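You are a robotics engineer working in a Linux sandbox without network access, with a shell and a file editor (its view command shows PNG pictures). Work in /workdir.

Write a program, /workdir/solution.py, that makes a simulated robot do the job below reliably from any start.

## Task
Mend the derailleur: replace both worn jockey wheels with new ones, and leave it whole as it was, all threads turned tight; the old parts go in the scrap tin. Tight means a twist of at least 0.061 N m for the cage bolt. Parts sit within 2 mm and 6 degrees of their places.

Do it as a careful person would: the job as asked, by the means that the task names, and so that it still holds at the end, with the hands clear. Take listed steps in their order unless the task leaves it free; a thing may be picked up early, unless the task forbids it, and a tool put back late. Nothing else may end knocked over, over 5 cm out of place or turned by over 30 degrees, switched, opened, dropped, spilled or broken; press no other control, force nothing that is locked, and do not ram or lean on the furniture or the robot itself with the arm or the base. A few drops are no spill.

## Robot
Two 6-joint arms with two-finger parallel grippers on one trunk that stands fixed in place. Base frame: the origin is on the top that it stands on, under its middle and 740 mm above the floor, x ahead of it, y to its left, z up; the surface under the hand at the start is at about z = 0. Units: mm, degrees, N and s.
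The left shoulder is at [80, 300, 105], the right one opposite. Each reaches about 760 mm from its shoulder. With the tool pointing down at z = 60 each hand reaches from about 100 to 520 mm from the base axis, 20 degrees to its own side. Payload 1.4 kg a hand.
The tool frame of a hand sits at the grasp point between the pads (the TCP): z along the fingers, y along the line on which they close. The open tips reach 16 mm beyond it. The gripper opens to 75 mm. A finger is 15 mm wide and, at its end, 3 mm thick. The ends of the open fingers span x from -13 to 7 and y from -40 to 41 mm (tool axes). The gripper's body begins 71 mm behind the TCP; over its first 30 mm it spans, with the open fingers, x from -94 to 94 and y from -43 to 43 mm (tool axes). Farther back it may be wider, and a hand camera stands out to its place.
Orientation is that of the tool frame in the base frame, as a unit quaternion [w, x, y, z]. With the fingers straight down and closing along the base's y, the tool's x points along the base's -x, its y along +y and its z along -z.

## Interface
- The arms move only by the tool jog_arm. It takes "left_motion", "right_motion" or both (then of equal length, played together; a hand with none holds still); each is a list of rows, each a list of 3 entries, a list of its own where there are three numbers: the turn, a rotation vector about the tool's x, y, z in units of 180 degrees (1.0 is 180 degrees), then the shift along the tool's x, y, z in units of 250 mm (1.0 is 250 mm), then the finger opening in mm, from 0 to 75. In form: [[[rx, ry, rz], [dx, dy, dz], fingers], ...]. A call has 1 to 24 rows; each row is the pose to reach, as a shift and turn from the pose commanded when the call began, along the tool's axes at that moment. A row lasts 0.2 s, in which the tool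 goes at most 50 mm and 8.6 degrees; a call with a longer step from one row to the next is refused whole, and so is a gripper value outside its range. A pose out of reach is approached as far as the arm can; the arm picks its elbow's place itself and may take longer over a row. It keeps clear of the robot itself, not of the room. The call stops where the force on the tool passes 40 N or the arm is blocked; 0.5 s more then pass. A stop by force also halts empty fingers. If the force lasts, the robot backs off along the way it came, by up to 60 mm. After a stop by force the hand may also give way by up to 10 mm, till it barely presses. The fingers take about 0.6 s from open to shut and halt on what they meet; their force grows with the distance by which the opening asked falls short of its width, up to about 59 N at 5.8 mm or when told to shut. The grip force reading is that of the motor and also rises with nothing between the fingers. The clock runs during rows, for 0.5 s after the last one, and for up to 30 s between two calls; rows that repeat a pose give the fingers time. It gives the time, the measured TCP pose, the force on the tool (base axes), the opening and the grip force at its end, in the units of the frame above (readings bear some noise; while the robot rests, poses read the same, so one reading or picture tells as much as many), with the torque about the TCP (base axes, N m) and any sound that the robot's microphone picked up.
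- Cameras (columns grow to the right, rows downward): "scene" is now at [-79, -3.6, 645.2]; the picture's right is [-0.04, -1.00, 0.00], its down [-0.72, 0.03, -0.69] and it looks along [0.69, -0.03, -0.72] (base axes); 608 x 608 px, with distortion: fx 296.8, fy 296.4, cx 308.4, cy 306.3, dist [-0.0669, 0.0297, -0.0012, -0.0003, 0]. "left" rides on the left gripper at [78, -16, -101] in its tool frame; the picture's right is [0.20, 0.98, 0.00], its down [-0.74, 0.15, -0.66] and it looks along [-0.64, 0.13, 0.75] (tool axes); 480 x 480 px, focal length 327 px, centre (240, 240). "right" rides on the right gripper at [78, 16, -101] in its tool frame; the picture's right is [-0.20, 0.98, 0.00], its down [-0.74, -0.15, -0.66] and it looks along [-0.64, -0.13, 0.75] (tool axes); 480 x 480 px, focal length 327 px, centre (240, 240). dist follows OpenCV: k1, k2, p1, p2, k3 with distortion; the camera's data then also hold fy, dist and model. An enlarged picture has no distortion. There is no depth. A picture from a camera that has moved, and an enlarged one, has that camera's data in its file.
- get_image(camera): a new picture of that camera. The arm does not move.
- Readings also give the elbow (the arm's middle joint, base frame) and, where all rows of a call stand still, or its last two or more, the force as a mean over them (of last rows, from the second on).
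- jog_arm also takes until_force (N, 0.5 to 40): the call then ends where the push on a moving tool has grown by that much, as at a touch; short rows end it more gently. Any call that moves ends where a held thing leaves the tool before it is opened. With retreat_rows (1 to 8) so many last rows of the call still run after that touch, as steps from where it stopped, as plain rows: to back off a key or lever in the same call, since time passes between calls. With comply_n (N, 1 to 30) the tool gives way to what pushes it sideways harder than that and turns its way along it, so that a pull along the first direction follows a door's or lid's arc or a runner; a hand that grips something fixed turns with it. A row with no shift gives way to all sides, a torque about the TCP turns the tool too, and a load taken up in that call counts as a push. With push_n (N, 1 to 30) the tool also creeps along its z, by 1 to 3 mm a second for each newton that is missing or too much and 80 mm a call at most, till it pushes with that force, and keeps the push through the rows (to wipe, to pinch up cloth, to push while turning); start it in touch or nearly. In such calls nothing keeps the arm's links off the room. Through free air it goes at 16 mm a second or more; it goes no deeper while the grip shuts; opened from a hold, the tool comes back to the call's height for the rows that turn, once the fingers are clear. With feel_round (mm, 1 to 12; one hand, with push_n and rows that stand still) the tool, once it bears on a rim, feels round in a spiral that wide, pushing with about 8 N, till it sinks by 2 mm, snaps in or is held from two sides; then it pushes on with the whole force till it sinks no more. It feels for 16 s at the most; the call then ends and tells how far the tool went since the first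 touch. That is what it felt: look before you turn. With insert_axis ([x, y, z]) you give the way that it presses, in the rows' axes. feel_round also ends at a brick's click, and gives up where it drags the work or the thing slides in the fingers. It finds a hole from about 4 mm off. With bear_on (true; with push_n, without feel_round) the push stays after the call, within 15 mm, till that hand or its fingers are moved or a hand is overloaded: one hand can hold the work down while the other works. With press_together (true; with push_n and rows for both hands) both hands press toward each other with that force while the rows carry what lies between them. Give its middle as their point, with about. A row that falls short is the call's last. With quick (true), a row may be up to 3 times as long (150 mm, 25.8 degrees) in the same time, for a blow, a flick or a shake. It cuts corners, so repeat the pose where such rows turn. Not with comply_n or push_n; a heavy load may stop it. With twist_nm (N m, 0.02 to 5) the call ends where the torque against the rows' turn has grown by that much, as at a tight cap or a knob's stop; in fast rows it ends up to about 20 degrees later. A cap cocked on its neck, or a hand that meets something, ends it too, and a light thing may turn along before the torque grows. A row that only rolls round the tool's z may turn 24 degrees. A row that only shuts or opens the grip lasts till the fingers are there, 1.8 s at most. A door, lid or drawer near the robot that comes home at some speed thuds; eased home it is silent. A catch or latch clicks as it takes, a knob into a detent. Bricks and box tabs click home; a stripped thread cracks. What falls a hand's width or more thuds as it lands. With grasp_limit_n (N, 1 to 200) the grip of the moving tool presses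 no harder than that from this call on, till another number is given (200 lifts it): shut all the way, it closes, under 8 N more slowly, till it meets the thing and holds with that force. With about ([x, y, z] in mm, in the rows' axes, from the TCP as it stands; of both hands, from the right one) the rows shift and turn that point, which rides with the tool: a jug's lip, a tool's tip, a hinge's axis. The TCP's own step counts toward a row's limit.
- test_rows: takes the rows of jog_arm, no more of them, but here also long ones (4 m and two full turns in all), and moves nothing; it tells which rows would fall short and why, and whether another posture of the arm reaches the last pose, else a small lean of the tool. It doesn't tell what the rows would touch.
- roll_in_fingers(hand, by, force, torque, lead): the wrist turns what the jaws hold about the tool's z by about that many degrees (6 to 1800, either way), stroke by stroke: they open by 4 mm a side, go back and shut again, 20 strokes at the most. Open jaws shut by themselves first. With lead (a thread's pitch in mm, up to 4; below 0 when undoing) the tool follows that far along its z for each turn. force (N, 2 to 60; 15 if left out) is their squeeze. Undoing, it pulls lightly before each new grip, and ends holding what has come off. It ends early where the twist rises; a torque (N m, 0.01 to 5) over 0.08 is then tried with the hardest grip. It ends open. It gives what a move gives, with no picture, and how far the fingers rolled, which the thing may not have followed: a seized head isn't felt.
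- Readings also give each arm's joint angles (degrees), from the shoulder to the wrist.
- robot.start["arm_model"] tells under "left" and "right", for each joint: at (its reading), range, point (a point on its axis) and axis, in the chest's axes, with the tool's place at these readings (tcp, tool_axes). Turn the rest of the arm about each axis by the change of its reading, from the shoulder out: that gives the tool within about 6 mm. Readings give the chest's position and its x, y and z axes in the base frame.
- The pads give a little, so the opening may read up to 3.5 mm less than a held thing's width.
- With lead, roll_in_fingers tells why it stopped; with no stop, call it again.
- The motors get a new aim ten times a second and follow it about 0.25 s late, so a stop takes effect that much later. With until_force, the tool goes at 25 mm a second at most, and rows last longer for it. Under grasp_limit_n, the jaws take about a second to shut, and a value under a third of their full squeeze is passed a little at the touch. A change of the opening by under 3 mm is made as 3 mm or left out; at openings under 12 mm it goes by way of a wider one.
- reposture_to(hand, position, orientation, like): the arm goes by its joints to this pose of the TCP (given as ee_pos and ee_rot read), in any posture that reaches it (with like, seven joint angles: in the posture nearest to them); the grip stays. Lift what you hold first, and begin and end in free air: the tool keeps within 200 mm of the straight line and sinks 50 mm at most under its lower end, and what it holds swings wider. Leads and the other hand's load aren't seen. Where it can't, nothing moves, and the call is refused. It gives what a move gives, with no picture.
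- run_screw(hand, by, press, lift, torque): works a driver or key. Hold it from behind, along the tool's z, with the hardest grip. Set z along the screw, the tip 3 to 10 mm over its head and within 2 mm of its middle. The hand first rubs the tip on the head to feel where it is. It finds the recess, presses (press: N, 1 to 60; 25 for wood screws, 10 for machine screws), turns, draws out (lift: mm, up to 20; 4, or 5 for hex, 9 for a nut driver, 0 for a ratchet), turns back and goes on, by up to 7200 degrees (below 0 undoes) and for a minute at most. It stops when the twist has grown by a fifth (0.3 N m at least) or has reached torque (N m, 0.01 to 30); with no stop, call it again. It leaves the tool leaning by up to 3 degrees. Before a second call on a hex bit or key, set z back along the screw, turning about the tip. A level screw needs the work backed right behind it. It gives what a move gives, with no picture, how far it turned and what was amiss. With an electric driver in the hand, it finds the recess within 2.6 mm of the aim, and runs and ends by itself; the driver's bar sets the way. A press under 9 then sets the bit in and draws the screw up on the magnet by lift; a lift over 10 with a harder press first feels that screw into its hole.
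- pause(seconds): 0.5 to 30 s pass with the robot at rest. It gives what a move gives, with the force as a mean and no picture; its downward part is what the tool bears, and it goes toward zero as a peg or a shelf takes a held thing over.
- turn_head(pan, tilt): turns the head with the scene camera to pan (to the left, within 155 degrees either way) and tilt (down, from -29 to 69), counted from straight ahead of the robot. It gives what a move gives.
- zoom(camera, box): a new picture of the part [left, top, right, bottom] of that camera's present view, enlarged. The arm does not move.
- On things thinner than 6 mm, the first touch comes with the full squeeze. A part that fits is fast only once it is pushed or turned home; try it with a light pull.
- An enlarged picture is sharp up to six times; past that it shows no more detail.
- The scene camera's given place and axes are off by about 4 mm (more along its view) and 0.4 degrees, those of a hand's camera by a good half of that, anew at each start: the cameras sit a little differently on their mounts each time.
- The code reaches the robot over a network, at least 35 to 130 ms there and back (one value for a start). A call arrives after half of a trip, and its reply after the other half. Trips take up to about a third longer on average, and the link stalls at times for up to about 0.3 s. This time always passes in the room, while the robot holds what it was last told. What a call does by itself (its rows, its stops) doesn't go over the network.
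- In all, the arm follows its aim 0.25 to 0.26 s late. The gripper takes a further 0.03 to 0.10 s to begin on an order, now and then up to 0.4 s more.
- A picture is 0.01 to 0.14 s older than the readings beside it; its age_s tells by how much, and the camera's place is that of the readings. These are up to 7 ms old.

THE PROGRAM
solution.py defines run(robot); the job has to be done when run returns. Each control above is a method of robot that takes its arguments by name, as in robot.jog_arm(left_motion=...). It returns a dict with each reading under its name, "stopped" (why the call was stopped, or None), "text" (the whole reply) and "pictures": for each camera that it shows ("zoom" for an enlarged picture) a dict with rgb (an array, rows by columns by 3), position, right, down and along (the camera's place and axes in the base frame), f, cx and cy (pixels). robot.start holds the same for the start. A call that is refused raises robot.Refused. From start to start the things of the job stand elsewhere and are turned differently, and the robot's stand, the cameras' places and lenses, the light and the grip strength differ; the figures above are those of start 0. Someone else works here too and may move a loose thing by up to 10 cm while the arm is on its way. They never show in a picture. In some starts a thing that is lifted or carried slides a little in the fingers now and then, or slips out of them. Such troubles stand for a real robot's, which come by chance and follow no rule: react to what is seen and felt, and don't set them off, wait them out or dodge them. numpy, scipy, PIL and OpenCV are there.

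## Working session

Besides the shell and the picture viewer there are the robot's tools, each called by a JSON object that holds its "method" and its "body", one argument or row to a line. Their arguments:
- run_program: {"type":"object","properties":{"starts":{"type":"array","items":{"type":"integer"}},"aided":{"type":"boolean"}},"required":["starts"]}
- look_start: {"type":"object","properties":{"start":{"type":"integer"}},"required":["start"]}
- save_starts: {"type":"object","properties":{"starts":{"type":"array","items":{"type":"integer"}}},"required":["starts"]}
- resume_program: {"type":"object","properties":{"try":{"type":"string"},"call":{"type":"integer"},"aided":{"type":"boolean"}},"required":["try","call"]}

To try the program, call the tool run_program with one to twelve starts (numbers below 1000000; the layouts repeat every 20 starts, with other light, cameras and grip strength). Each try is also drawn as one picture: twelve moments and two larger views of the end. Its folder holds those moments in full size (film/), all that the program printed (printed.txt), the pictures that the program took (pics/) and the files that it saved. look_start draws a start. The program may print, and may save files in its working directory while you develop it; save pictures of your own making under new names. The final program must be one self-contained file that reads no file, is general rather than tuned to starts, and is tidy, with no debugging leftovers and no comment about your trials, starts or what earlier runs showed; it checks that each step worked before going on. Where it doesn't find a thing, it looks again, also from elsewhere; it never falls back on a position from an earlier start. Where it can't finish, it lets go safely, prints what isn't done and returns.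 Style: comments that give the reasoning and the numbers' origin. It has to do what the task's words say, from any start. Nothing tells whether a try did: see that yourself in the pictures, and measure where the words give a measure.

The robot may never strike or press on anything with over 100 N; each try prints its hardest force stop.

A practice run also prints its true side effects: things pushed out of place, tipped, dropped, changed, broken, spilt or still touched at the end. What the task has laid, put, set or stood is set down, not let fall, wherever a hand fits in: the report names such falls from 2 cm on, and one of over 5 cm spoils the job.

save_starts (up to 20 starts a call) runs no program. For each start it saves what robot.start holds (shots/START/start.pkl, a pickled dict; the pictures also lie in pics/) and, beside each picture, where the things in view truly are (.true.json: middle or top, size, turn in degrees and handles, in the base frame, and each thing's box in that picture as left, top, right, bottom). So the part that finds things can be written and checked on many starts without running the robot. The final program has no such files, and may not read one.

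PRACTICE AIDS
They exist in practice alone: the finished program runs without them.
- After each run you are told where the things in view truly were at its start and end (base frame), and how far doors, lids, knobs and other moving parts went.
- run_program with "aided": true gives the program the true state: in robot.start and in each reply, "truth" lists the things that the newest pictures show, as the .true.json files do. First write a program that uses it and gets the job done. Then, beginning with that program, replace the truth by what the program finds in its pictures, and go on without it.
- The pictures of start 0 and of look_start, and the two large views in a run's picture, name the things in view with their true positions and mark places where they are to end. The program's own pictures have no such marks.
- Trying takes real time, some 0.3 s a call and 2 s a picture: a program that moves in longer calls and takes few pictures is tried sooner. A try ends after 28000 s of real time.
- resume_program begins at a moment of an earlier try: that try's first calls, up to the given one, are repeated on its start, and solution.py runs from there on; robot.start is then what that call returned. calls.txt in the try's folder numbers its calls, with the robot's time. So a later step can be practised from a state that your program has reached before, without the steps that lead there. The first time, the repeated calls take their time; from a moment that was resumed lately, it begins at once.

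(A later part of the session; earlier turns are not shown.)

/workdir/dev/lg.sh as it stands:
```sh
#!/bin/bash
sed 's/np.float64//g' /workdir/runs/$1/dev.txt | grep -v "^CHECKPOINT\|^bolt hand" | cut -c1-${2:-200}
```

```bash
cd /workdir; dev/lg.sh 032_start27 200 | sed -n '18,80p'; echo ======; dev/lg.sh 032_start34 200 | sed -n '18,90p'
```

```text
stroke 0 1080 r t 139.4 tip [-40.96 -35.79  61.88] yaw 142.7 tilt 0.1 w 6.9 grip 51.0 F [1.6 3.5 1.6] T [-0.13, 0.09, -0.03]  
STEP 3 taking out the left cage bolt [65, 142.6]
  fit 5 hole 1 31 0.74 [-40.28  -0.62  58.  ] yaw 0.0 tilt 0.0 moved [-0.28 -0.62  0.  ] [0. 0. 0.]
stroke 1 0 l t 170.7 tip [-42.23  35.14  58.59] yaw 47.5 tilt 0.5 w 6.9 grip 50.4 F [ 2.7 -2.6  0.8] T [-0.08, 0.04, -0.03]  
  fit 6 hole 1 26 0.93 [-40.16  -0.35  58.  ] yaw -0.0 tilt 0.0 moved [-0.16 -0.35  0.  ] [ 0. -0. -0.]
stroke 1 180 l t 180.3 tip [-40.74  35.27  59.92] yaw 47.3 tilt 0.6 w 6.9 grip 50.9 F [ 1.  -3.   0.1] T [-0.03, -0.04, -0.04]  
stroke 1 359 l t 188.1 tip [-40.94  35.75  59.65] yaw 47.4 tilt 0.4 w 6.8 grip 51.2 F [ 2.2 -2.3  0. ] T [0.02, 0.02, 0.0]  
stroke 1 540 l t 196.2 tip [-40.41  35.85  59.36] yaw 47.4 tilt 0.3 w 6.8 grip 50.8 F [ 2.5 -3.2  0.9] T [0.04, 0.15, -0.08]  
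stroke 1 720 l t 204.2 tip [-40.63  35.48  59.52] yaw 47.4 tilt 0.6 w 6.8 grip 51.2 F [ 2.3 -2.   0.9] T [-0.04, 0.1, -0.05]  
  fit 7 hole 1 21 0.88 [-39.92   0.53  58.  ] yaw -0.0 tilt 0.0 moved [0.08 0.53 0.  ] [-0.  0. -0.]
stroke 1 900 l t 218.2 tip [-39.71  36.41  60.18] yaw 47.6 tilt 0.4 w 6.7 grip 50.7 F [ 3.5 -2.   0.4] T [-0.04, 0.09, -0.02]  
stroke 1 1080 l t 227.7 tip [-40.73  35.86  60.35] yaw 47.2 tilt 0.8 w 6.8 grip 50.7 F [ 1.9 -3.4 -0.4] T [-0.03, 0.01, -0.06]  
stroke 1 1260 l t 235.7 tip [-40.72  35.89  60.78] yaw 47.2 tilt 0.4 w 6.7 grip 50.6 F [ 2.3 -2.5  0.4] T [-0.08, 0.02, -0.04]  
stroke 1 1439 l t 243.7 tip [-40.86  36.19  60.97] yaw 47.2 tilt 0.5 w 6.7 grip 50.9 F [ 1.9 -2.1 -0.4] T [-0.03, 0.04, -0.06]  
  fit 8 hole 1 13 0.38 [-39.58   0.35  58.  ] yaw -0.0 tilt 0.0 moved [ 0.42  0.35 -0.  ] [-0.  0. -0.]
TROUBLE the cage plate is not on its posts [104, 248.1]
  fit 9 hole 1 35 0.95 [-39.06   0.84  58.  ] yaw 0.0 tilt 0.0 moved [0.94 0.84 0.  ] [ 0. -0.  0.]
stroke 1 1619 l t 260.4 tip [-40.85  35.54  62.19] yaw 47.1 tilt 0.8 w 6.7 grip 50.9 F [ 2.3 -1.8  0. ] T [-0.08, -0.03, -0.05]  
  fit 10 hole 1 20 0.69 [-39.82  -0.16  58.  ] yaw -0.0 tilt 0.0 moved [ 0.18 -0.16  0.  ] [-0.  0. -0.]
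stroke 1 1799 l t 271.6 tip [-40.32  35.84  62.28] yaw 47.3 tilt 0.6 w 6.7 grip 50.8 F [ 2.2 -2.3  0.5] T [-0.02, 0.02, -0.05]  
stroke 1 1979 l t 279.7 tip [-40.94  35.77  62.88] yaw 47.3 tilt 0.8 w 6.8 grip 51.2 F [ 2.1 -2.7  0.1] T [0.01, 0.06, -0.04]  
stroke 1 2159 l t 290.5 tip [-38.9   35.42  64.51] yaw 47.7 tilt 0.4 w 6.8 grip 51.3 F [ 4.3 -3.4  1.5] T [-0.04, 0.03, -0.04]  
stroke 1 2339 l t 305.6 tip [-37.73  36.79  62.74] yaw 47.6 tilt 0.1 w 0.0 grip 39.8 F [ 2.7 -1.9  1.6] T [0.06, -0.01, -0.03]  
TROUBLE the left cage bolt is not between the fingers [130, 305.6]
  fit 11 hole 1 35 0.85 [-40.19  -0.03  58.  ] yaw 0.0 tilt 0.0 moved [-0.19 -0.03  0.  ] [0. 0. 0.]
stroke 1 2339 l t 332.0 tip [-38.23  35.62  64.74] yaw 47.2 tilt 0.3 w 0.0 grip 39.1 F [ 3.  -2.1  1. ] T [0.0, 0.02, -0.02]  
TROUBLE the left cage bolt is not between the fingers [144, 332.0]
  fit 12 hole 1 29 0.81 [-39.82  -0.21  58.  ] yaw -0.0 tilt 0.0 moved [ 0.18 -0.21  0.  ] [-0.  0. -0.]
stroke 1 2339 l t 351.9 tip [-37.3   36.86  62.8 ] yaw 47.7 tilt 0.4 w 6.9 grip 51.5 F [ 2.  -2.  -0.1] T [0.04, 0.01, -0.04]  
  fit 13 hole 1 20 0.83 [-40.2   0.3  58. ] yaw -0.0 tilt 0.0 moved [-0.2  0.3  0. ] [-0.  0. -0.]
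stroke 1 2519 l t 363.0 tip [-37.87  37.09  62.52] yaw 47.4 tilt 0.4 w 6.7 grip 51.4 F [ 2.7 -3.1  1.4] T [0.02, -0.01, -0.02]  
bad width l t 377.7 tip [-40.52  35.78  66.5 ] yaw 47.0 tilt 0.2 w 0.0 grip 24.6 F [-0.4 -0.1  0.8] T [0.01, 0.06, 0.02]  
TROUBLE the left cage bolt is not between the fingers [171, 378.9]
   snapshot [('red jockey wheel', [265.0, 190.0, 25.0], -90.0, 0), ('red jockey wheel', [265.0, 275.0, 25.0], -90.0, 0), ('silver cage plate', [296.0, 44.0, 56.0], -90.0, 0), ('cage bolt', [298.0, 82.
======
stroke 0 720 r t 121.0 tip [-40.12 -37.04  61.65] yaw 138.9 tilt 0.8 w 6.8 grip 52.9 F [2.8 2.6 0.4] T [-0.03, 0.09, -0.04]  
  fit 5 hole 0 40 1.0 [-40.16  -0.39  58.  ] yaw 0.0 tilt 0.0 moved [-0.16 -0.39  0.  ] [-0. -0.  0.]
stroke 0 900 r t 130.8 tip [-39.88 -36.93  62.2 ] yaw 138.6 tilt 0.5 w 6.8 grip 52.8 F [2.3 2.  0.5] T [0.01, 0.03, -0.03]  
stroke 0 1080 r t 141.6 tip [-39.26 -37.63  63.79] yaw 138.9 tilt 0.9 w 6.0 grip 52.3 F [2.3 2.  1. ] T [0.01, 0.05, -0.05]  
STEP 3 taking out the left cage bolt [58, 144.7]
  fit 6 hole 1 32 0.86 [-40.25  -0.25  58.  ] yaw 0.0 tilt 0.0 moved [-0.25 -0.25  0.  ] [-0. -0.  0.]
stroke 1 0 r t 161.8 tip [-39.93  35.52  60.99] yaw 147.3 tilt 0.4 w 7.0 grip 52.8 F [2.1 3.  1.4] T [-0.02, 0.07, -0.05]  
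  fit 7 hole 1 24 0.89 [-40.73   0.22  58.  ] yaw 0.0 tilt 0.0 moved [-0.73  0.22  0.  ] [ 0. -0.  0.]
stroke 1 180 r t 175.8 tip [-39.76  35.2   60.84] yaw 147.0 tilt 0.9 w 7.0 grip 53.0 F [2.1 3.4 0.7] T [0.0, 0.0, -0.03]  
stroke 1 360 r t 183.9 tip [-39.78  35.34  60.85] yaw 147.2 tilt 0.7 w 7.0 grip 52.9 F [1.9 4.1 0.4] T [-0.02, -0.04, -0.07]  
stroke 1 540 r t 196.0 tip [-39.53  35.18  61.25] yaw 146.9 tilt 0.9 w 7.0 grip 53.2 F [ 2.6  2.8 -0.1] T [0.02, 0.05, -0.02]  
stroke 1 720 r t 204.0 tip [-39.52  34.76  61.44] yaw 146.9 tilt 0.9 w 7.0 grip 53.5 F [ 3.3  2.5 -0.1] T [-0.06, 0.07, -0.02]  
  fit 8 hole 1 22 0.85 [-39.87  -0.74  58.  ] yaw 0.0 tilt 0.0 moved [ 0.13 -0.74  0.  ] [ 0. -0.  0.]
stroke 1 900 r t 212.3 tip [-39.32  34.19  61.03] yaw 147.1 tilt 0.9 w 7.0 grip 52.9 F [2.1 3.4 0.5] T [0.05, 0.02, -0.06]  
stroke 1 1080 r t 220.3 tip [-39.29  34.38  62.14] yaw 147.1 tilt 0.9 w 7.0 grip 52.9 F [2.4 3.8 1. ] T [0.03, 0.08, -0.05]  
stroke 1 1261 r t 229.7 tip [-40.21  34.85  61.93] yaw 146.8 tilt 0.6 w 7.0 grip 52.7 F [2.6 3.1 0.6] T [0.01, 0.08, -0.04]  
stroke 1 1441 r t 237.7 tip [-39.69  35.02  62.44] yaw 147.1 tilt 0.5 w 7.0 grip 52.9 F [ 1.6  2.  -0.3] T [0.03, 0.04, -0.02]  
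  fit 9 hole 1 27 1.0 [-40.84   0.45  58.  ] yaw 0.0 tilt 0.0 moved [-0.84  0.45  0.  ] [ 0. -0.  0.]
stroke 1 1621 r t 249.9 tip [-39.24  34.89  64.15] yaw 147.1 tilt 1.0 w 6.0 grip 53.0 F [2.5 3.1 1. ] T [-0.06, 0.08, -0.05]  
stroke 1 1801 r t 257.9 tip [-39.46  34.62  63.65] yaw 147.0 tilt 1.1 w 6.8 grip 53.2 F [3.5 3.  0.9] T [-0.06, 0.08, -0.06]  
stroke 1 1981 r t 265.9 tip [-39.78  35.14  64.15] yaw 147.1 tilt 1.0 w 6.8 grip 52.8 F [3.5 3.  0.9] T [-0.01, 0.06, -0.01]  
stroke 1 2161 r t 273.7 tip [-40.13  35.59  64.05] yaw 147.2 tilt 0.7 w 6.8 grip 53.0 F [2.3 0.7 1. ] T [0.01, 0.03, -0.05]  
  fit 10 hole 1 22 0.96 [-40.43   0.09  58.  ] yaw 0.0 tilt 0.0 moved [-0.43  0.09  0.  ] [ 0. -0.  0.]
stroke 1 2341 r t 282.1 tip [-39.61  37.67  66.25] yaw 147.4 tilt 1.0 w 6.8 grip 53.0 F [1.7 2.2 1.9] T [0.01, 0.05, -0.02]  
bad width r t 292.4 tip [-37.46  37.42  68.74] yaw 147.8 tilt 1.0 w 0.0 grip 12.0 F [0.6 0.3 1.4] T [0.0, -0.05, -0.04]  
TROUBLE the left cage bolt is not between the fingers [119, 293.5]
   snapshot [('red jockey wheel', [215.0, 90.0, 25.0], -90.0, 0), ('red jockey wheel', [215.0, 175.0, 25.0], -90.0, 0), ('silver cage plate', [244.0, -55.0, 56.0], -90.0, 0), ('cage bolt', [274.0, -27
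```

```bash
cd /workdir; for s in 20 21 26 32 33 38; do echo "== $s"; dev/lg.sh 032_start$s 170 | awk '/^STEP 8/,/^STEP 11/' | grep -v "choose\|  tin\|DONE\|hole "; done
```

```text
== 20
STEP 8 fitting the right new wheel [283, 561.8]
  fit 27 post 0 88 1.0 [-40.95 -36.34  56.  ] yaw -0.0 tilt 0.0 moved [-0.54  0.03  0.  ] [-0. -0. -0.]
  fit 28 right new wheel 240 0.9 [-69.66 145.42  24.92] yaw -8.2 tilt 0.4 moved [ 0.34  0.42 -0.08] [ 0.31 -0.18 -8.21]
  fit 29 right new wheel 212 0.9 [-69.42 144.91  24.74] yaw -8.3 tilt 0.3 moved [ 0.24 -0.51 -0.18] [-0.05 -0.03 -0.07]
holds right new wheel [-0.09 -0.04 12.98] r t 598.1 tip [-69.5  144.86  22.71] yaw 62.6 tilt 0.4 w 47.4 grip 35.4 F [-2.4 -4.4 -0.4] T [0.06, -0.02, -0.06]  
  fit 30 held right new wheel 211 0.89 [-40.2  -37.5   67.02] yaw -29.1 tilt 0.1 moved [ 0.05  0.04 -0.06] [0.1  0.02 0.03]
   hop right new wheel [0. 0.] [ 0.22 -0.15 -3.03] F 0 t 617
  home right new wheel [ 0.77  0.16 -0.41]
  fit 31 right new wheel 231 0.9 [-40.05 -35.97  49.8 ] yaw -29.0 tilt 0.2 moved [ 0.13  0.22 -0.2 ] [ 0.19 -0.15  0.  ]
STEP 9 fitting the left new wheel [324, 622.9]
  fit 32 post 1 88 1.0 [-40.2   36.39  56.  ] yaw 0.0 tilt 0.0 moved [ 0.07 -0.22  0.  ] [-0.  0.  0.]
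  fit 33 left new wheel 213 0.9 [-69.17 229.95  24.71] yaw -8.3 tilt 0.3 moved [ 0.83 -0.05 -0.29] [ 0.25 -0.12 -8.28]
  fit 34 left new wheel 176 0.86 [-68.81 230.05  24.76] yaw -8.1 tilt 0.5 moved [0.36 0.11 0.05] [ 0.16 -0.22  0.18]
holds left new wheel [ 0.38  0.13 12.56] l t 663.9 tip [-68.56 229.73  22.32] yaw -32.8 tilt 0.3 w 47.1 grip 35.5 F [-0.7  0.1  0.4] T [0.02, -0.02, 0.01]  
  fit 35 held left new wheel 177 0.86 [-39.39  38.14  65.63] yaw -84.6 tilt 0.3 moved [-0.    0.05  0.12] [ 0.16 -0.06  0.03]
   hop left new wheel [0. 0.] [-0.69  0.63 -1.39] F 0 t 689
   hop left new wheel [0. 0.] [ 0.38 -0.68 -1.7 ] F 0 t 696
   hop left new wheel [0. 0.] [-0.9   0.86 -1.64] F 3 t 704
  fit 36 held left new wheel 173 0.86 [-38.21  37.67  64.42] yaw -84.6 tilt 2.7 moved [ 0.01  0.14 -0.93] [-2.72  0.82  0.11]
   hop left new wheel [0.7 0. ] [-0.65 -0.23 -1.81] F -0 t 714
   hop left new wheel [0.22 0.67] [ 0.94  0.33 -1.49] F 2 t 722
   hop left new wheel [-0.57  0.41] [-0.48  0.79 -1.31] F -0 t 729
   hop left new wheel [-0.57 -0.41] [-0.88  0.2  -6.49] F -1 t 736
  home left new wheel [ 0.29  0.07 -0.08]
  fit 37 left new wheel 210 0.9 [-39.92  36.61  49.74] yaw -84.3 tilt 0.3 moved [-0.01  0.16 -0.26] [-0.14  0.31  0.14]
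STEP 10 putting the cage plate back [400, 741.8]
  fit 38 post 0 74 0.84 [-41.26 -36.13  56.  ] yaw -0.0 tilt 0.0 moved [-0.31  0.22 -0.  ] [-0.  0. -0.]
  fit 39 post 1 88 1.0 [-40.49  35.99  56.  ] yaw -0.0 tilt 0.0 moved [-0.29 -0.4   0.  ] [ 0.  0. -0.]
  fit 40 cage plate 145 0.7 [ -83.62 -216.89   23.69] yaw -0.5 tilt 0.8 moved [-0.17 -1.29 -0.11] [-0.26  0.2  -0.04]
  fit 41 cage plate 80 0.7 [ -82.84 -216.73   23.54] yaw -0.2 tilt 0.6 moved [ 0.78  0.16 -0.15] [0.73 0.14 0.31]
holds cage plate [-0.9   0.11 10.53] r t 777.8 tip [ -82.73 -217.62   19.06] yaw 89.4 tilt 0.2 w 15.0 grip 37.6 F [-0.6  0.2  0. ] T [-0.01, 0.01, 0.0]  
  fit 42 held cage plate 69 0.59 [-40.77  -0.3   65.85] yaw -0.5 tilt 0.2 moved [-0.09 -0.04  0.1 ] [-0.02 -0.12  0.06]
   hop cage plate [0. 0.] [-0.3   0.11 -0.55] F 1 t 794
   hop cage plate [0. 0.] [-0.59  0.23 -1.11] F 1 t 798
   hop cage plate [0. 0.] [-0.15  0.89 -0.01] F 2 t 806
  fit 43 held cage plate 83 0.7 [-40.82  -0.47  63.49] yaw -0.5 tilt 0.5 moved [-0.06 -0.04  0.05] [ 0.59 -0.08 -0.03]
   hop cage plate [0.7 0. ] [ 1.25  0.55 -0.38] F 3 t 815
   hop cage plate [0.22 0.67] [-0.26  0.61 -0.57] F 0 t 821
   hop cage plate [-0.57  0.41] [-0.34  1.05 -0.93] F 2 t 828
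   hop cage plate [-0.57 -0.41] [-1.22  0.05 -0.36] F 1 t 835
   hop cage plate [ 0.22 -0.67] [-0.64  0.06 -1.36] F -1 t 841
  home cage plate [-0.1  -0.08  0.65]
  fit 44 cage plate 146 0.7 [-40.52  -0.27  58.2 ] yaw -1.0 tilt 0.4 moved [ 0.45 -0.13  0.2 ] [ 0.35  0.28 -0.5 ]
plate heights [-0.07  0.16] [-41.01 -35.92 -40.07  36.23] [-41.06 -36.05 -40.12  36.43] [-41.26 -36.13 -40.49  35.99]
STEP 11 starting the right cage bolt [484, 863.3]
== 21
STEP 8 fitting the right new wheel [329, 643.6]
  fit 28 post 0 87 0.99 [-39.56 -37.35  56.  ] yaw -0.0 tilt 0.0 moved [-0.56 -0.28 -0.  ] [-0. -0. -0.]
  fit 29 right new wheel 230 0.88 [-70.38 145.26  24.88] yaw -8.3 tilt 0.4 moved [-0.38  0.26 -0.12] [ 0.34  0.23 -8.26]
  fit 30 right new wheel 207 0.88 [-70.81 144.85  24.82] yaw -8.3 tilt 0.5 moved [-0.42 -0.41 -0.06] [ 0.08  0.07 -0.  ]
holds right new wheel [-0.48 -0.08 12.82] r t 681.9 tip [-70.44 144.55  22.63] yaw 150.2 tilt 0.3 w 47.2 grip 36.9 F [-1.  -2.5  0. ] T [-0.05, 0.05, -0.01]  
  fit 31 held right new wheel 199 0.86 [-39.08 -38.58  66.54] yaw -116.4 tilt 0.1 moved [-0.01  0.02 -0.02] [-0.05  0.11 -0.01]
   hop right new wheel [0. 0.] [ 0.42 -0.39 -1.42] F 2 t 704
   hop right new wheel [0. 0.] [-0.31 -0.56 -1.4 ] F 2 t 711
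   hop right new wheel [0. 0.] [ 0.75  0.65 -2.17] F 1 t 717
  home right new wheel [ 0.55  0.7  -0.32]
  fit 32 right new wheel 239 0.91 [-39.08 -36.8   49.72] yaw -116.2 tilt 0.2 moved [-0.07 -0.15 -0.28] [ 0.11 -0.14  0.04]
STEP 9 fitting the left new wheel [378, 722.8]
  fit 33 post 1 75 0.85 [-39.99  35.64  56.  ] yaw 0.0 tilt 0.0 moved [-0.16  0.5   0.  ] [-0.  0.  0.]
  fit 34 left new wheel 207 0.89 [-69.29 230.25  24.8 ] yaw -8.2 tilt 0.3 moved [ 0.71  0.25 -0.2 ] [ 0.25  0.04 -8.22]
  fit 35 left new wheel 182 0.87 [-68.94 230.73  24.52] yaw -8.6 tilt 0.3 moved [ 0.35  0.48 -0.28] [-0.01  0.13 -0.35]
holds left new wheel [ 1.24  0.05 13.03] l t 772.3 tip [-67.81 230.24  22.55] yaw -21.2 tilt 0.2 w 46.5 grip 36.8 F [-0.3 -1.2 -0.1] T [-0.04, 0.01, 0.02]  
  fit 36 held left new wheel 185 0.87 [-38.69  36.02  65.62] yaw -100.6 tilt 0.5 moved [-0.26 -0.94 -0.32] [ 0.54 -0.46 -4.22]
   hop left new wheel [0. 0.] [-0.03  0.48 -2.93] F 1 t 795
  home left new wheel [ 0.43  0.02 -0.07]
  fit 37 left new wheel 209 0.91 [-39.6   35.79  50.02] yaw -100.8 tilt 0.1 moved [-0.04  0.13  0.02] [ 0.05  0.13 -0.08]
STEP 10 putting the cage plate back [420, 800.9]
  fit 38 post 0 74 0.84 [-39.54 -37.3   56.  ] yaw 0.0 tilt 0.0 moved [ 0.02  0.05 -0.  ] [-0.  0.  0.]
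  fit 39 post 1 87 0.99 [-40.03  34.76  56.  ] yaw 0.0 tilt 0.0 moved [-0.04 -0.88  0.  ] [ 0. -0.  0.]
  fit 40 cage plate 142 0.65 [ -83.7  -215.58   23.74] yaw -0.5 tilt 0.9 moved [-0.19 -0.1  -0.08] [-0.24  0.13  0.06]
  fit 41 cage plate 85 0.75 [ -83.32 -216.41   23.46] yaw -0.5 tilt 0.7 moved [ 0.38 -0.83 -0.28] [0.43 0.19 0.07]
holds cage plate [0.39 0.2  9.95] r t 839.9 tip [ -83.14 -215.99   18.41] yaw 89.6 tilt 0.5 w 14.9 grip 36.0 F [0.  0.1 0.7] T [-0.02, -0.01, 0.01]  
  fit 42 held cage plate 90 0.78 [-38.69  -3.01  67.54] yaw 0.2 tilt 0.4 moved [ 0.04  0.33 -0.69] [0.46 0.05 0.22]
   hop cage plate [0. 0.] [ 0.64  0.57 -0.83] F 1 t 861
   hop cage plate [0. 0.] [ 0.4   0.41 -1.48] F 0 t 868
  home cage plate [-0.07  0.47  0.13]
  fit 43 cage plate 144 0.71 [-39.41  -0.94  57.95] yaw -0.2 tilt 0.7 moved [ 0.43 -0.14 -0.05] [ 0.42  0.56 -0.48]
plate heights [-0.34 -0.4 ] [-39.48 -36.72 -39.6   35.23] [-39.41 -37.2  -39.42  34.76] [-39.54 -37.3  -40.03  34.76]
STEP 11 starting the right cage bolt [480, 894.5]
== 26
STEP 8 fitting the right new wheel [401, 740.7]
  fit 31 post 0 87 0.99 [-41.29 -35.64  56.  ] yaw -0.0 tilt 0.0 moved [-0.82  0.54 -0.  ] [-0. -0. -0.]
  fit 32 right new wheel 220 0.9 [-69.27 145.5   24.81] yaw -8.4 tilt 0.3 moved [ 0.73  0.5  -0.19] [-0.03 -0.31 -8.36]
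  fit 33 right new wheel 185 0.89 [-69.44 144.63  24.56] yaw -8.4 tilt 0.3 moved [-0.17 -0.87 -0.25] [0.14 0.05 0.  ]
holds right new wheel [-0.49 -0.07 12.06] l t 793.3 tip [-69.86 144.91  21.63] yaw -26.9 tilt 0.4 w 46.9 grip 35.7 F [-1.2  0.1 -0.5] T [0.0, -0.01, 0.0]  
  fit 34 held right new wheel 223 0.91 [-41.38 -36.73  66.48] yaw -27.0 tilt 0.4 moved [ 0.18 -0.12 -0.25] [-0.08 -0.23 -0.05]
   hop right new wheel [0. 0.] [ 0.24  0.63 -1.52] F 2 t 815
   hop right new wheel [0. 0.] [-0.52  0.94 -1.6 ] F 2 t 822
   hop right new wheel [0. 0.] [-0.52  0.84 -1.5 ] F 1 t 830
  fit 35 held right new wheel 214 0.9 [-41.97 -34.82  65.45] yaw -27.0 tilt 1.5 moved [-0.07  0.03 -0.91] [-0.97 -0.97 -0.13]
   hop right new wheel [0.7 0. ] [ 0.71  1.41 -1.47] F -1 t 849
   hop right new wheel [0.22 0.67] [ 1.47  1.74 -2.25] F 0 t 856
  home right new wheel [ 0.63  0.13 -0.42]
  fit 36 right new wheel 225 0.9 [-40.74 -35.5   49.72] yaw -27.1 tilt 0.2 moved [-0.08  0.   -0.28] [-0.12 -0.22 -0.09]
STEP 9 fitting the left new wheel [480, 861.4]
  fit 37 post 1 88 1.0 [-40.2   36.45  56.  ] yaw -0.0 tilt 0.0 moved [0.57 0.05 0.  ] [-0.  0. -0.]
  fit 38 left new wheel 206 0.91 [-68.84 230.45  24.91] yaw -8.2 tilt 0.2 moved [ 1.16  0.45 -0.09] [-0.1  -0.12 -8.2 ]
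  fit 39 left new wheel 202 0.89 [-68.72 229.58  24.76] yaw -8.3 tilt 0.2 moved [ 0.12 -0.87 -0.15] [ 0.05 -0.04 -0.11]
holds left new wheel [-0.83  0.   12.64] l t 896.4 tip [-69.55 229.68  22.4 ] yaw -6.1 tilt 0.3 w 47.2 grip 35.8 F [ 0.9 -0.4 -1.2] T [-0.04, 0.02, 0.04]  
  fit 40 held left new wheel 171 0.8 [-40.56  36.54  65.52] yaw -114.1 tilt 0.0 moved [-0.01 -0.02 -0.05] [ 0.   -0.03  0.06]
   hop left new wheel [0. 0.] [ 0.31  0.5  -1.47] F 2 t 921
   hop left new wheel [0. 0.] [-0.18  0.34 -1.57] F 1 t 928
   hop left new wheel [0. 0.] [ 0.09  0.47 -1.5 ] F 3 t 935
  fit 41 held left new wheel 175 0.81 [-41.14  35.8   63.91] yaw -114.2 tilt 0.1 moved [ 0.02  0.1  -0.89] [-0.06 -0.17  0.15]
   hop left new wheel [0.7 0. ] [ 0.53  0.55 -1.32] F 2 t 946
   hop left new wheel [0.22 0.67] [ 0.09  1.29 -1.25] F 2 t 950
   hop left new wheel [-0.57  0.41] [-0.15  0.11 -1.59] F 3 t 958
   hop left new wheel [-0.57 -0.41] [-0.75  0.22 -1.8 ] F 1 t 964
   hop left new wheel [ 0.22 -0.67] [ 0.83 -0.5  -1.47] F 2 t 971
  fit 42 held left new wheel 176 0.81 [-41.93  36.03  64.55] yaw -113.9 tilt 0.5 moved [ 0.01  0.01 -0.87] [ 0.32 -0.25  0.23]
   hop left new wheel [0. 0.] [ 0.52  0.57 -1.55] F 1 t 984
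   hop left new wheel [0. 0.] [ 0.46  0.75 -1.57] F 0 t 991
  fit 43 held left new wheel 195 0.85 [-40.7   35.92  64.91] yaw -113.7 tilt 2.3 moved [ 0.    0.   -1.02] [-2.26  0.51  0.17]
   hop left new wheel [1.3 0. ] [ 1.77  0.47 -3.59] F 0 t 1003
  home left new wheel [ 0.41 -0.21 -0.45]
  fit 44 left new wheel 245 0.9 [-39.61  36.47  49.87] yaw -113.6 tilt 0.4 moved [ 0.18  0.23 -0.13] [-0.35  0.27  0.07]
STEP 10 putting the cage plate back [585, 1008.1]
  fit 45 post 0 77 0.88 [-41.34 -36.42  56.  ] yaw 0.0 tilt 0.0 moved [-0.06 -0.78 -0.  ] [-0.  0.  0.]
  fit 46 post 1 87 0.99 [-40.82  35.72  56.  ] yaw 0.0 tilt 0.0 moved [-0.62 -0.72  0.  ] [ 0. -0.  0.]
  fit 47 cage plate 142 0.65 [ -85.53 -215.38   23.88] yaw -0.1 tilt 0.9 moved [-0.22  0.43  0.02] [-0.11  0.1   0.01]
  fit 48 cage plate 74 0.64 [ -85.14 -215.46   23.73] yaw -0.2 tilt 0.6 moved [ 0.39 -0.08 -0.16] [ 0.48  0.12 -0.06]
holds cage plate [-0.54  0.21 10.15] r t 1044.1 tip [ -84.92 -215.99   18.87] yaw 89.9 tilt 0.1 w 15.0 grip 36.9 F [-0.3  0.2  0.7] T [0.02, 0.0, 0.0]  
  fit 49 held cage plate 81 0.69 [-41.21  -0.81  66.18] yaw -0.1 tilt 0.9 moved [-0.04  0.44 -0.88] [0.89 0.06 0.41]
   hop cage plate [0. 0.] [ 0.06  0.03 -0.18] F 1 t 1064
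   hop cage plate [0. 0.] [ 0.15 -0.33 -0.47] F 1 t 1072
   hop cage plate [0. 0.] [-0.3  -0.48 -0.64] F 1 t 1079
  fit 50 held cage plate 93 0.76 [-40.8   -1.2   65.56] yaw -0.4 tilt 1.2 moved [ 0.03  0.12 -0.37] [ 1.15 -0.05  0.08]
   hop cage plate [0.7 0. ] [ 0.48 -0.02 -1.89] F -1 t 1091
  home cage plate [-0.04  0.35  0.09]
  fit 51 cage plate 148 0.73 [-40.5   -0.05  57.98] yaw -0.9 tilt 0.7 moved [ 0.62 -0.06 -0.02] [ 0.58  0.35 -0.8 ]
plate heights [-0.24  0.02] [-41.14 -35.99 -40.17  35.91] [-40.63 -35.91 -39.9   36.19] [-41.34 -36.42 -40.82  35.72]
STEP 11 starting the right cage bolt [659, 1116.0]
== 32
STEP 8 fitting the right new wheel [299, 592.1]
  fit 27 post 0 86 0.98 [-39.63 -36.44  56.  ] yaw -0.0 tilt 0.0 moved [ 0.1  -0.59  0.  ] [ 0. -0. -0.]
  fit 28 right new wheel 217 0.9 [-69.44 144.89  24.99] yaw -8.3 tilt 0.3 moved [ 0.56 -0.11 -0.01] [ 0.22 -0.27 -8.32]
  fit 29 right new wheel 186 0.87 [-69.37 144.68  24.81] yaw -8.2 tilt 0.3 moved [ 0.07 -0.21 -0.18] [0.07 0.22 0.11]
holds right new wheel [-0.18  0.02 10.87] r t 631.4 tip [-69.47 144.46  20.69] yaw 60.0 tilt 0.7 w 47.2 grip 32.5 F [ 0.5  0.4 -0.4] T [-0.01, -0.03, 0.0]  
  fit 30 held right new wheel 188 0.88 [-39.36 -36.11  65.84] yaw -22.9 tilt 0.3 moved [ 0.05  0.03 -0.05] [-0.01 -0.01  0.02]
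   hop right new wheel [0. 0.] [ 0.02 -0.65 -3.22] F 0 t 652
  home right new wheel [ 0.14  0.1  -0.42]
  fit 31 right new wheel 241 0.9 [-39.53 -36.28  49.71] yaw -23.0 tilt 0.2 moved [-0.05  0.05 -0.29] [ 0.06 -0.15 -0.04]
STEP 9 fitting the left new wheel [341, 657.1]
  fit 32 post 1 84 0.95 [-39.69  35.74  56.  ] yaw 0.0 tilt 0.0 moved [-0.43 -1.09  0.  ] [ 0. -0.  0.]
  fit 33 left new wheel 210 0.91 [-70.12 230.28  25.15] yaw -8.3 tilt 0.4 moved [-0.12  0.28  0.15] [ 0.44  0.1  -8.25]
TROUBLE the fingers do not get down beside the left new wheel [361, 692.6]
  fit 34 post 1 88 1.0 [-39.5   35.46  56.  ] yaw -0.0 tilt 0.0 moved [ 0.2  -0.28  0.  ] [ 0. -0. -0.]
  fit 35 left new wheel 218 0.91 [-70.06 229.95  25.27] yaw -8.2 tilt 0.5 moved [ 0.06 -0.34  0.12] [0.01 0.01 0.03]
  fit 36 left new wheel 209 0.89 [-69.32 230.36  25.42] yaw -9.0 tilt 0.8 moved [0.73 0.42 0.16] [-0.29  0.71 -0.79]
holds left new wheel [ 0.46 -0.03 14.12] r t 722.8 tip [-69.61 230.73  24.54] yaw 125.1 tilt 0.4 w 47.2 grip 32.4 F [1.4 5.4 2.8] T [-0.08, 0.04, -0.03]  
  fit 37 held left new wheel 188 0.87 [-40.32  35.1   66.05] yaw -83.8 tilt 0.5 moved [-0.16 -0.15  0.35] [-0.28  0.39 -0.03]
   hop left new wheel [0. 0.] [-1.21 -0.12 -5.2 ] F -1 t 742
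  home left new wheel [-0.14  0.91 -0.42]
  fit 38 left new wheel 207 0.9 [-39.73  36.22  49.67] yaw -84.1 tilt 0.2 moved [-0.1  -0.16 -0.33] [-0.1  -0.21 -0.06]
STEP 10 putting the cage plate back [398, 747.2]
  fit 39 post 0 74 0.84 [-39.87 -36.52  56.  ] yaw -0.0 tilt 0.0 moved [-0.25 -0.09 -0.  ] [-0.  0. -0.]
  fit 40 post 1 88 1.0 [-39.86  35.47  56.  ] yaw -0.0 tilt 0.0 moved [-0.37  0.01  0.  ] [ 0. -0. -0.]
  fit 41 cage plate 149 0.69 [ -84.31 -215.39   23.86] yaw -0.1 tilt 0.7 moved [ 0.29 -0.86  0.  ] [0.08 0.09 0.13]
  fit 42 cage plate 83 0.67 [ -83.66 -215.22   23.69] yaw 0.3 tilt 0.3 moved [ 0.64  0.18 -0.17] [0.47 0.06 0.38]
holds cage plate [0.5  0.19 9.61] r t 770.0 tip [ -83.46 -214.7    18.3 ] yaw 90.0 tilt 0.2 w 15.2 grip 34.6 F [ 0.   1.3 -0.2] T [0.01, 0.0, -0.02]  
  fit 43 held cage plate 91 0.74 [-40.37   0.16  65.62] yaw -0.1 tilt 0.8 moved [ 0.09  0.29 -0.68] [ 0.62  0.15 -0.01]
   hop cage plate [0. 0.] [-0.38 -0.06 -1.79] F 2 t 790
  home cage plate [ 0.02  0.45 -0.01]
  fit 44 cage plate 159 0.74 [-39.51  -0.18  57.99] yaw 0.2 tilt 0.5 moved [ 0.35 -0.11 -0.01] [ 0.34  0.42 -0.32]
plate heights [0.15 0.25] [-39.23 -36.01 -39.56  35.91] [-39.42 -35.91 -39.74  36.15] [-39.87 -36.52 -39.86  35.47]
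STEP 11 starting the right cage bolt [449, 815.7]
== 33
STEP 8 fitting the right new wheel [322, 618.3]
  fit 29 post 0 88 1.0 [-39.75 -37.48  56.  ] yaw -0.0 tilt 0.0 moved [-0.76 -0.17  0.  ] [ 0. -0. -0.]
  fit 30 right new wheel 223 0.92 [-69.75 145.28  24.93] yaw -8.3 tilt 0.2 moved [ 0.25  0.28 -0.07] [ 0.15 -0.1  -8.26]
  fit 31 right new wheel 182 0.88 [-69.36 144.98  24.73] yaw -8.5 tilt 0.2 moved [ 0.38 -0.3  -0.2 ] [ 0.06  0.13 -0.21]
holds right new wheel [-0.18 -0.07 11.78] r t 645.2 tip [-69.49 144.86  21.5 ] yaw 68.2 tilt 0.3 w 46.8 grip 34.6 F [0.7 1.2 0.4] T [-0.06, -0.01, 0.01]  
  fit 32 held right new wheel 183 0.91 [-41.11 -40.39  65.34] yaw -33.8 tilt 0.3 moved [ 0.06  0.06 -0.06] [ 0.02  0.01 -0.01]
   hop right new wheel [0. 0.] [-0.27 -0.92 -1.11] F 1 t 670
   hop right new wheel [0. 0.] [ 0.14 -0.79 -1.43] F 2 t 675
   hop right new wheel [0. 0.] [-0.37 -0.53 -1.3 ] F 3 t 681
  fit 33 held right new wheel 204 0.89 [-40.2  -37.97  65.99] yaw -34.2 tilt 4.2 moved [-0.09 -0.06  0.33] [ 2.42 -3.43 -0.52]
   hop right new wheel [0.7 0. ] [ 0.43 -0.41 -0.91] F 2 t 691
   hop right new wheel [0.22 0.67] [-0.07  0.75 -0.88] F 0 t 698
   hop right new wheel [-0.57  0.41] [-1.19  0.15 -0.78] F 1 t 701
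   hop right new wheel [-0.57 -0.41] [-1.05 -0.01 -0.79] F 1 t 704
   hop right new wheel [ 0.22 -0.67] [ 0.06 -1.14 -0.87] F 3 t 711
  fit 34 held right new wheel 183 0.87 [-40.05 -37.77  65.44] yaw -34.6 tilt 4.1 moved [ 0.08  0.09 -0.12] [ 2.36 -3.04 -0.31]
   hop right new wheel [0. 0.] [ 0.57 -0.49 -0.86] F 3 t 725
   hop right new wheel [0. 0.] [ 0.31 -0.46 -1.36] F 3 t 729
  fit 35 held right new wheel 171 0.82 [-40.92 -37.96  66.03] yaw -35.1 tilt 3.8 moved [-0.04 -0.03  0.14] [ 2.33 -3.08 -0.36]
   hop right new wheel [1.3 0. ] [ 0.86 -1.08 -0.96] F 0 t 737
   hop right new wheel [0.92 0.92] [ 0.15  0.6  -1.42] F -0 t 744
   hop right new wheel [0.  1.3] [ 0.11  1.15 -0.92] F 2 t 750
   hop right new wheel [-0.92  0.92] [-1.24  0.61 -1.25] F 1 t 754
   hop right new wheel [-1.3  0. ] [-1.29 -0.36 -1.16] F 3 t 762
   hop right new wheel [-0.92 -0.92] [-1.49 -1.38 -1.44] F 0 t 766
   hop right new wheel [-0.  -1.3] [-0.3  -1.35 -1.06] F 1 t 772
   hop right new wheel [ 0.92 -0.92] [-0.02 -1.15 -1.24] F 2 t 776
  fit 36 held right new wheel 169 0.69 [-39.78 -38.17  67.46] yaw -35.8 tilt 9.0 moved [0.08 0.01 0.21] [ 5.47 -6.66 -1.21]
   hop right new wheel [0.7 0. ] [-0.86 -1.96 -0.77] F 0 t 789
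   hop right new wheel [0.22 0.67] [-0.34  0.13 -1.38] F 2 t 795
   hop right new wheel [-0.57  0.41] [-1.25 -0.54 -1.  ] F 1 t 802
   hop right new wheel [-0.57 -0.41] [-1.38 -0.93 -0.97] F 2 t 808
   hop right new wheel [ 0.22 -0.67] [-0.14 -0.9  -0.86] F 3 t 815
  fit 37 held right new wheel 223 0.76 [-40.   -38.32  68.15] yaw -37.1 tilt 6.6 moved [-0.19 -0.06  0.65] [ 3.48 -5.03 -0.99]
   hop right new wheel [2. 0.] [ 0.38  0.14 -0.95] F 1 t 826
   hop right new wheel [1.73 1.  ] [ 0.9   1.05 -1.28] F 2 t 831
   hop right new wheel [1.   1.73] [ 0.7   0.81 -3.74] F 0 t 837
  home right new wheel [0.38 0.53 2.06]
  fit 38 right new wheel 231 0.85 [-39.04 -37.08  49.99] yaw -37.5 tilt 0.3 moved [ 0.33 -0.12 -0.01] [ 0.09 -0.29 -0.46]
STEP 9 fitting the left new wheel [488, 842.5]
  fit 39 post 1 88 1.0 [-40.41  34.68  56.  ] yaw -0.0 tilt 0.0 moved [-0.09 -0.86  0.  ] [ 0. -0. -0.]
  fit 40 left new wheel 206 0.89 [-69.23 230.17  25.08] yaw -8.2 tilt 0.3 moved [0.77 0.17 0.08] [ 0.04  0.27 -8.19]
  fit 41 left new wheel 134 0.64 [-71.41 230.95  25.6 ] yaw -6.8 tilt 2.0 moved [-2.19  0.78  0.52] [0.69 1.55 1.4 ]
holds left new wheel [-2.28 -0.25 13.6 ] r t 873.3 tip [-69.25 230.2   24.2 ] yaw 166.7 tilt 0.3 w 45.8 grip 34.0 F [-1.6 -2.6 -0.2] T [0.01, 0.02, 0.01]  
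  fit 42 held left new wheel 187 0.89 [-41.42  32.64  68.03] yaw -117.1 tilt 1.3 moved [-1.19 -1.57  2.21] [-1.31  0.95  0.15]
   hop left new wheel [0. 0.] [-1.07  0.32 -1.26] F 1 t 896
   hop left new wheel [0. 0.] [-0.61  0.51 -1.48] F 2 t 902
   hop left new wheel [0. 0.] [ 0.48 -0.1  -1.35] F 3 t 906
  fit 43 held left new wheel 185 0.89 [-40.45  33.11  65.75] yaw -117.1 tilt 0.3 moved [-0.19 -0.19  0.46] [0.21 0.32 0.04]
   hop left new wheel [0.7 0. ] [ 0.56 -0.5  -0.92] F 2 t 916
   hop left new wheel [0.22 0.67] [-0.09  0.05 -0.85] F 0 t 924
   hop left new wheel [-0.57  0.41] [-0.44  0.36 -1.03] F 2 t 928
   hop left new wheel [-0.57 -0.41] [-0.95  0.35 -1.11] F 1 t 932
   hop left new wheel [ 0.22 -0.67] [-0.03  0.06 -1.2 ] F 3 t 940
  fit 44 held left new wheel 187 0.89 [-40.19  34.76  65.74] yaw -116.9 tilt 0.5 moved [-0.05 -0.06  0.2 ] [0.22 0.24 0.03]
   hop left new wheel [0. 0.] [ 0.6  -0.28 -3.97] F -1 t 951
  home left new wheel [0.31 0.73 0.06]
  fit 45 left new wheel 218 0.9 [-40.1   35.47  50.01] yaw -116.8 tilt 0.2 moved [0.   0.06 0.01] [ 0.06 -0.19  0.07]
STEP 10 putting the cage plate back [569, 956.5]
  fit 46 post 0 79 0.9 [-39.18 -37.31  56.  ] yaw -0.0 tilt 0.0 moved [ 0.57  0.17 -0.  ] [-0.  0. -0.]
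  fit 47 post 1 84 0.95 [-39.84  34.9   56.  ] yaw 0.0 tilt 0.0 moved [0.57 0.22 0.  ] [ 0. -0.  0.]
  fit 48 cage plate 192 0.88 [ -84.6  -216.43   23.83] yaw -0.1 tilt 0.1 moved [ 0.05  0.11 -0.04] [ 0.23 -0.11  0.01]
  fit 49 cage plate 83 0.73 [ -85.66 -216.06   23.61] yaw 0.1 tilt 0.4 moved [-1.06  0.37 -0.22] [0.5  0.21 0.19]
holds cage plate [-0.26  0.12 10.61] r t 979.9 tip [ -85.53 -216.28   19.22] yaw 89.8 tilt 0.5 w 14.9 grip 37.3 F [ 0.2  1.6 -0.3] T [0.0, 0.01, -0.03]  
  fit 50 held cage plate 75 0.66 [-39.72  -1.12  64.89] yaw 0.7 tilt 0.1 moved [-0.04  0.01  0.  ] [0.08 0.05 0.02]
   hop cage plate [0. 0.] [ 0.11  0.59 -1.54] F 3 t 997
  home cage plate [-0.13 -0.43  0.84]
  fit 51 cage plate 147 0.72 [-39.35  -1.58  58.2 ] yaw 0.2 tilt 0.6 moved [0.29 0.05 0.2 ] [ 0.52  0.21 -0.41]
plate heights [-0.02 -0.04] [-39.62 -37.19 -39.98  35.17] [-39.46 -37.09 -39.91  35.16] [-39.18 -37.31 -39.84  34.9 ]
STEP 11 starting the right cage bolt [617, 1018.8]
== 38
STEP 8 fitting the right new wheel [298, 587.1]
  fit 28 post 0 87 0.99 [-39.86 -36.5   56.  ] yaw 0.0 tilt 0.0 moved [-0.5  -0.35  0.  ] [ 0. -0.  0.]
  fit 29 right new wheel 211 0.89 [-69.77 145.43  24.89] yaw -8.4 tilt 0.2 moved [ 0.23  0.43 -0.11] [ 0.15 -0.2  -8.37]
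  fit 30 right new wheel 118 0.58 [-67.14 146.58  25.39] yaw -7.9 tilt 1.8 moved [2.63 1.15 0.5 ] [ 0.65 -1.44  0.45]
holds right new wheel [-1.87 -0.45 15.77] r t 620.8 tip [-69.05 146.32  26.15] yaw 21.3 tilt 0.3 w 46.6 grip 34.6 F [-1.  -5.6 -1.5] T [0.06, -0.03, -0.02]  
  fit 31 held right new wheel 181 0.87 [-40.22 -36.59  69.04] yaw 16.1 tilt 0.9 moved [-1.24 -0.83  2.37] [-0.66  1.19  0.18]
   hop right new wheel [0. 0.] [-0.48  0.66 -3.54] F 1 t 642
  home right new wheel [ 0.94  0.93 -1.21]
  fit 32 right new wheel 199 0.9 [-39.36 -36.04  49.65] yaw 16.1 tilt 0.0 moved [-0.44 -0.48 -0.35] [ 0.03 -0.01  0.04]
STEP 9 fitting the left new wheel [338, 647.6]
  fit 33 post 1 88 1.0 [-40.    36.01  56.  ] yaw -0.0 tilt 0.0 moved [ 0.28 -0.47  0.  ] [-0.  0. -0.]
  fit 34 left new wheel 234 0.92 [-68.98 229.92  24.79] yaw -8.3 tilt 0.1 moved [ 1.02 -0.08 -0.21] [ 0.14 -0.04 -8.29]
  fit 35 left new wheel 221 0.92 [-68.66 230.17  24.7 ] yaw -8.4 tilt 0.0 moved [ 0.32  0.25 -0.09] [-0.13  0.05 -0.1 ]
holds left new wheel [ 0.1   0.02 12.68] l t 694.6 tip [-68.58 230.09  22.38] yaw -26.4 tilt 0.5 w 46.9 grip 34.2 F [-0.9 -0.4 -0.7] T [-0.03, -0.03, -0.01]  
  fit 36 held left new wheel 203 0.91 [-39.48  37.18  66.51] yaw -92.8 tilt 0.2 moved [-0.01 -0.02 -0.03] [ 0.08 -0.04 -0.06]
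   hop left new wheel [0. 0.] [-0.95  0.38 -1.4 ] F 1 t 716
   hop left new wheel [0. 0.] [-0.1   0.88 -1.57] F 1 t 722
   hop left new wheel [0. 0.] [-0.45  0.1  -1.49] F 0 t 729
  fit 37 held left new wheel 197 0.9 [-39.04  37.86  65.14] yaw -93.0 tilt 1.2 moved [ 0.01  0.12 -0.87] [-0.95  0.41 -0.09]
   hop left new wheel [0.7 0. ] [ 0.54  0.48 -1.5 ] F 3 t 742
   hop left new wheel [0.22 0.67] [ 0.33  0.7  -1.48] F 1 t 749
   hop left new wheel [-0.57  0.41] [-0.28  0.7  -1.17] F 1 t 757
   hop left new wheel [-0.57 -0.41] [-0.92 -0.27 -1.45] F 2 t 764
   hop left new wheel [ 0.22 -0.67] [-0.21 -0.77 -1.46] F 1 t 771
  fit 38 held left new wheel 197 0.89 [-39.8   38.57  63.52] yaw -93.4 tilt 2.4 moved [-0.    0.05 -0.91] [-2.14  0.97 -0.19]
   hop left new wheel [0. 0.] [-0.13  0.62 -1.37] F 2 t 783
   hop left new wheel [0. 0.] [ 0.47  0.45 -1.53] F 3 t 786
  fit 39 held left new wheel 202 0.87 [-39.68  38.34  64.34] yaw -93.4 tilt 1.0 moved [ 0.01  0.06 -1.  ] [-0.83  0.33 -0.05]
   hop left new wheel [1.3 0. ] [ 0.97 -0.07 -1.13] F 2 t 798
   hop left new wheel [0.92 0.92] [ 1.74  0.07 -1.28] F 2 t 801
   hop left new wheel [0.  1.3] [-0.6   1.37 -1.18] F 0 t 807
   hop left new wheel [-0.92  0.92] [-0.88  0.88 -1.17] F 1 t 812
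   hop left new wheel [-1.3  0. ] [-1.33  0.17 -1.2 ] F 2 t 818
   hop left new wheel [-0.92 -0.92] [ 0.04 -0.73 -3.51] F 0 t 825
  home left new wheel [ 0.35  0.13 -0.4 ]
  fit 40 left new wheel 217 0.9 [-39.63  36.13  49.73] yaw -93.7 tilt 0.0 moved [ 0.02 -0.01 -0.27] [ 0.01  0.01 -0.21]
STEP 10 putting the cage plate back [458, 830.7]
  fit 41 post 0 71 0.81 [-39.73 -36.5   56.  ] yaw -0.0 tilt 0.0 moved [ 0.13 -0.   -0.  ] [-0.  0. -0.]
  fit 42 post 1 87 0.99 [-39.42  35.62  56.  ] yaw 0.0 tilt 0.0 moved [ 0.58 -0.38  0.  ] [ 0. -0.  0.]
  fit 43 cage plate 149 0.69 [ -83.74 -216.4    23.74] yaw -0.0 tilt 1.0 moved [-0.47 -1.28 -0.08] [-0.29  0.26  0.28]
  fit 44 cage plate 80 0.67 [ -83.24 -214.89   23.53] yaw 0.1 tilt 0.9 moved [ 0.49  1.51 -0.21] [0.86 0.32 0.15]
holds cage plate [-0.19  0.18 11.11] r t 867.9 tip [ -83.04 -215.06   19.63] yaw 90.0 tilt 0.4 w 15.1 grip 33.6 F [-0.6 -0.7 -0.8] T [-0.01, -0.03, 0.0]  
  fit 45 held cage plate 87 0.73 [-39.51  -1.79  66.14] yaw -0.8 tilt 0.3 moved [ 0.22 -0.   -0.02] [-0.09 -0.01 -0.37]
   hop cage plate [0. 0.] [-0.28  0.6  -1.16] F 1 t 886
   hop cage plate [0. 0.] [-0.83  0.79 -0.61] F 1 t 893
   hop cage plate [0. 0.] [-0.36  0.27 -1.51] F -0 t 898
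  home cage plate [-0.02  0.33  0.85]
  fit 46 cage plate 141 0.67 [-39.44  -0.1   58.21] yaw -0.2 tilt 0.5 moved [0.15 0.01 0.21] [ 0.38  0.28 -0.12]
plate heights [-0.47 -0.48] [-39.62 -35.6  -39.84  36.22] [-39.13 -35.86 -39.44  35.83] [-39.73 -36.5  -39.42  35.62]
STEP 11 starting the right cage bolt [516, 919.8]
```

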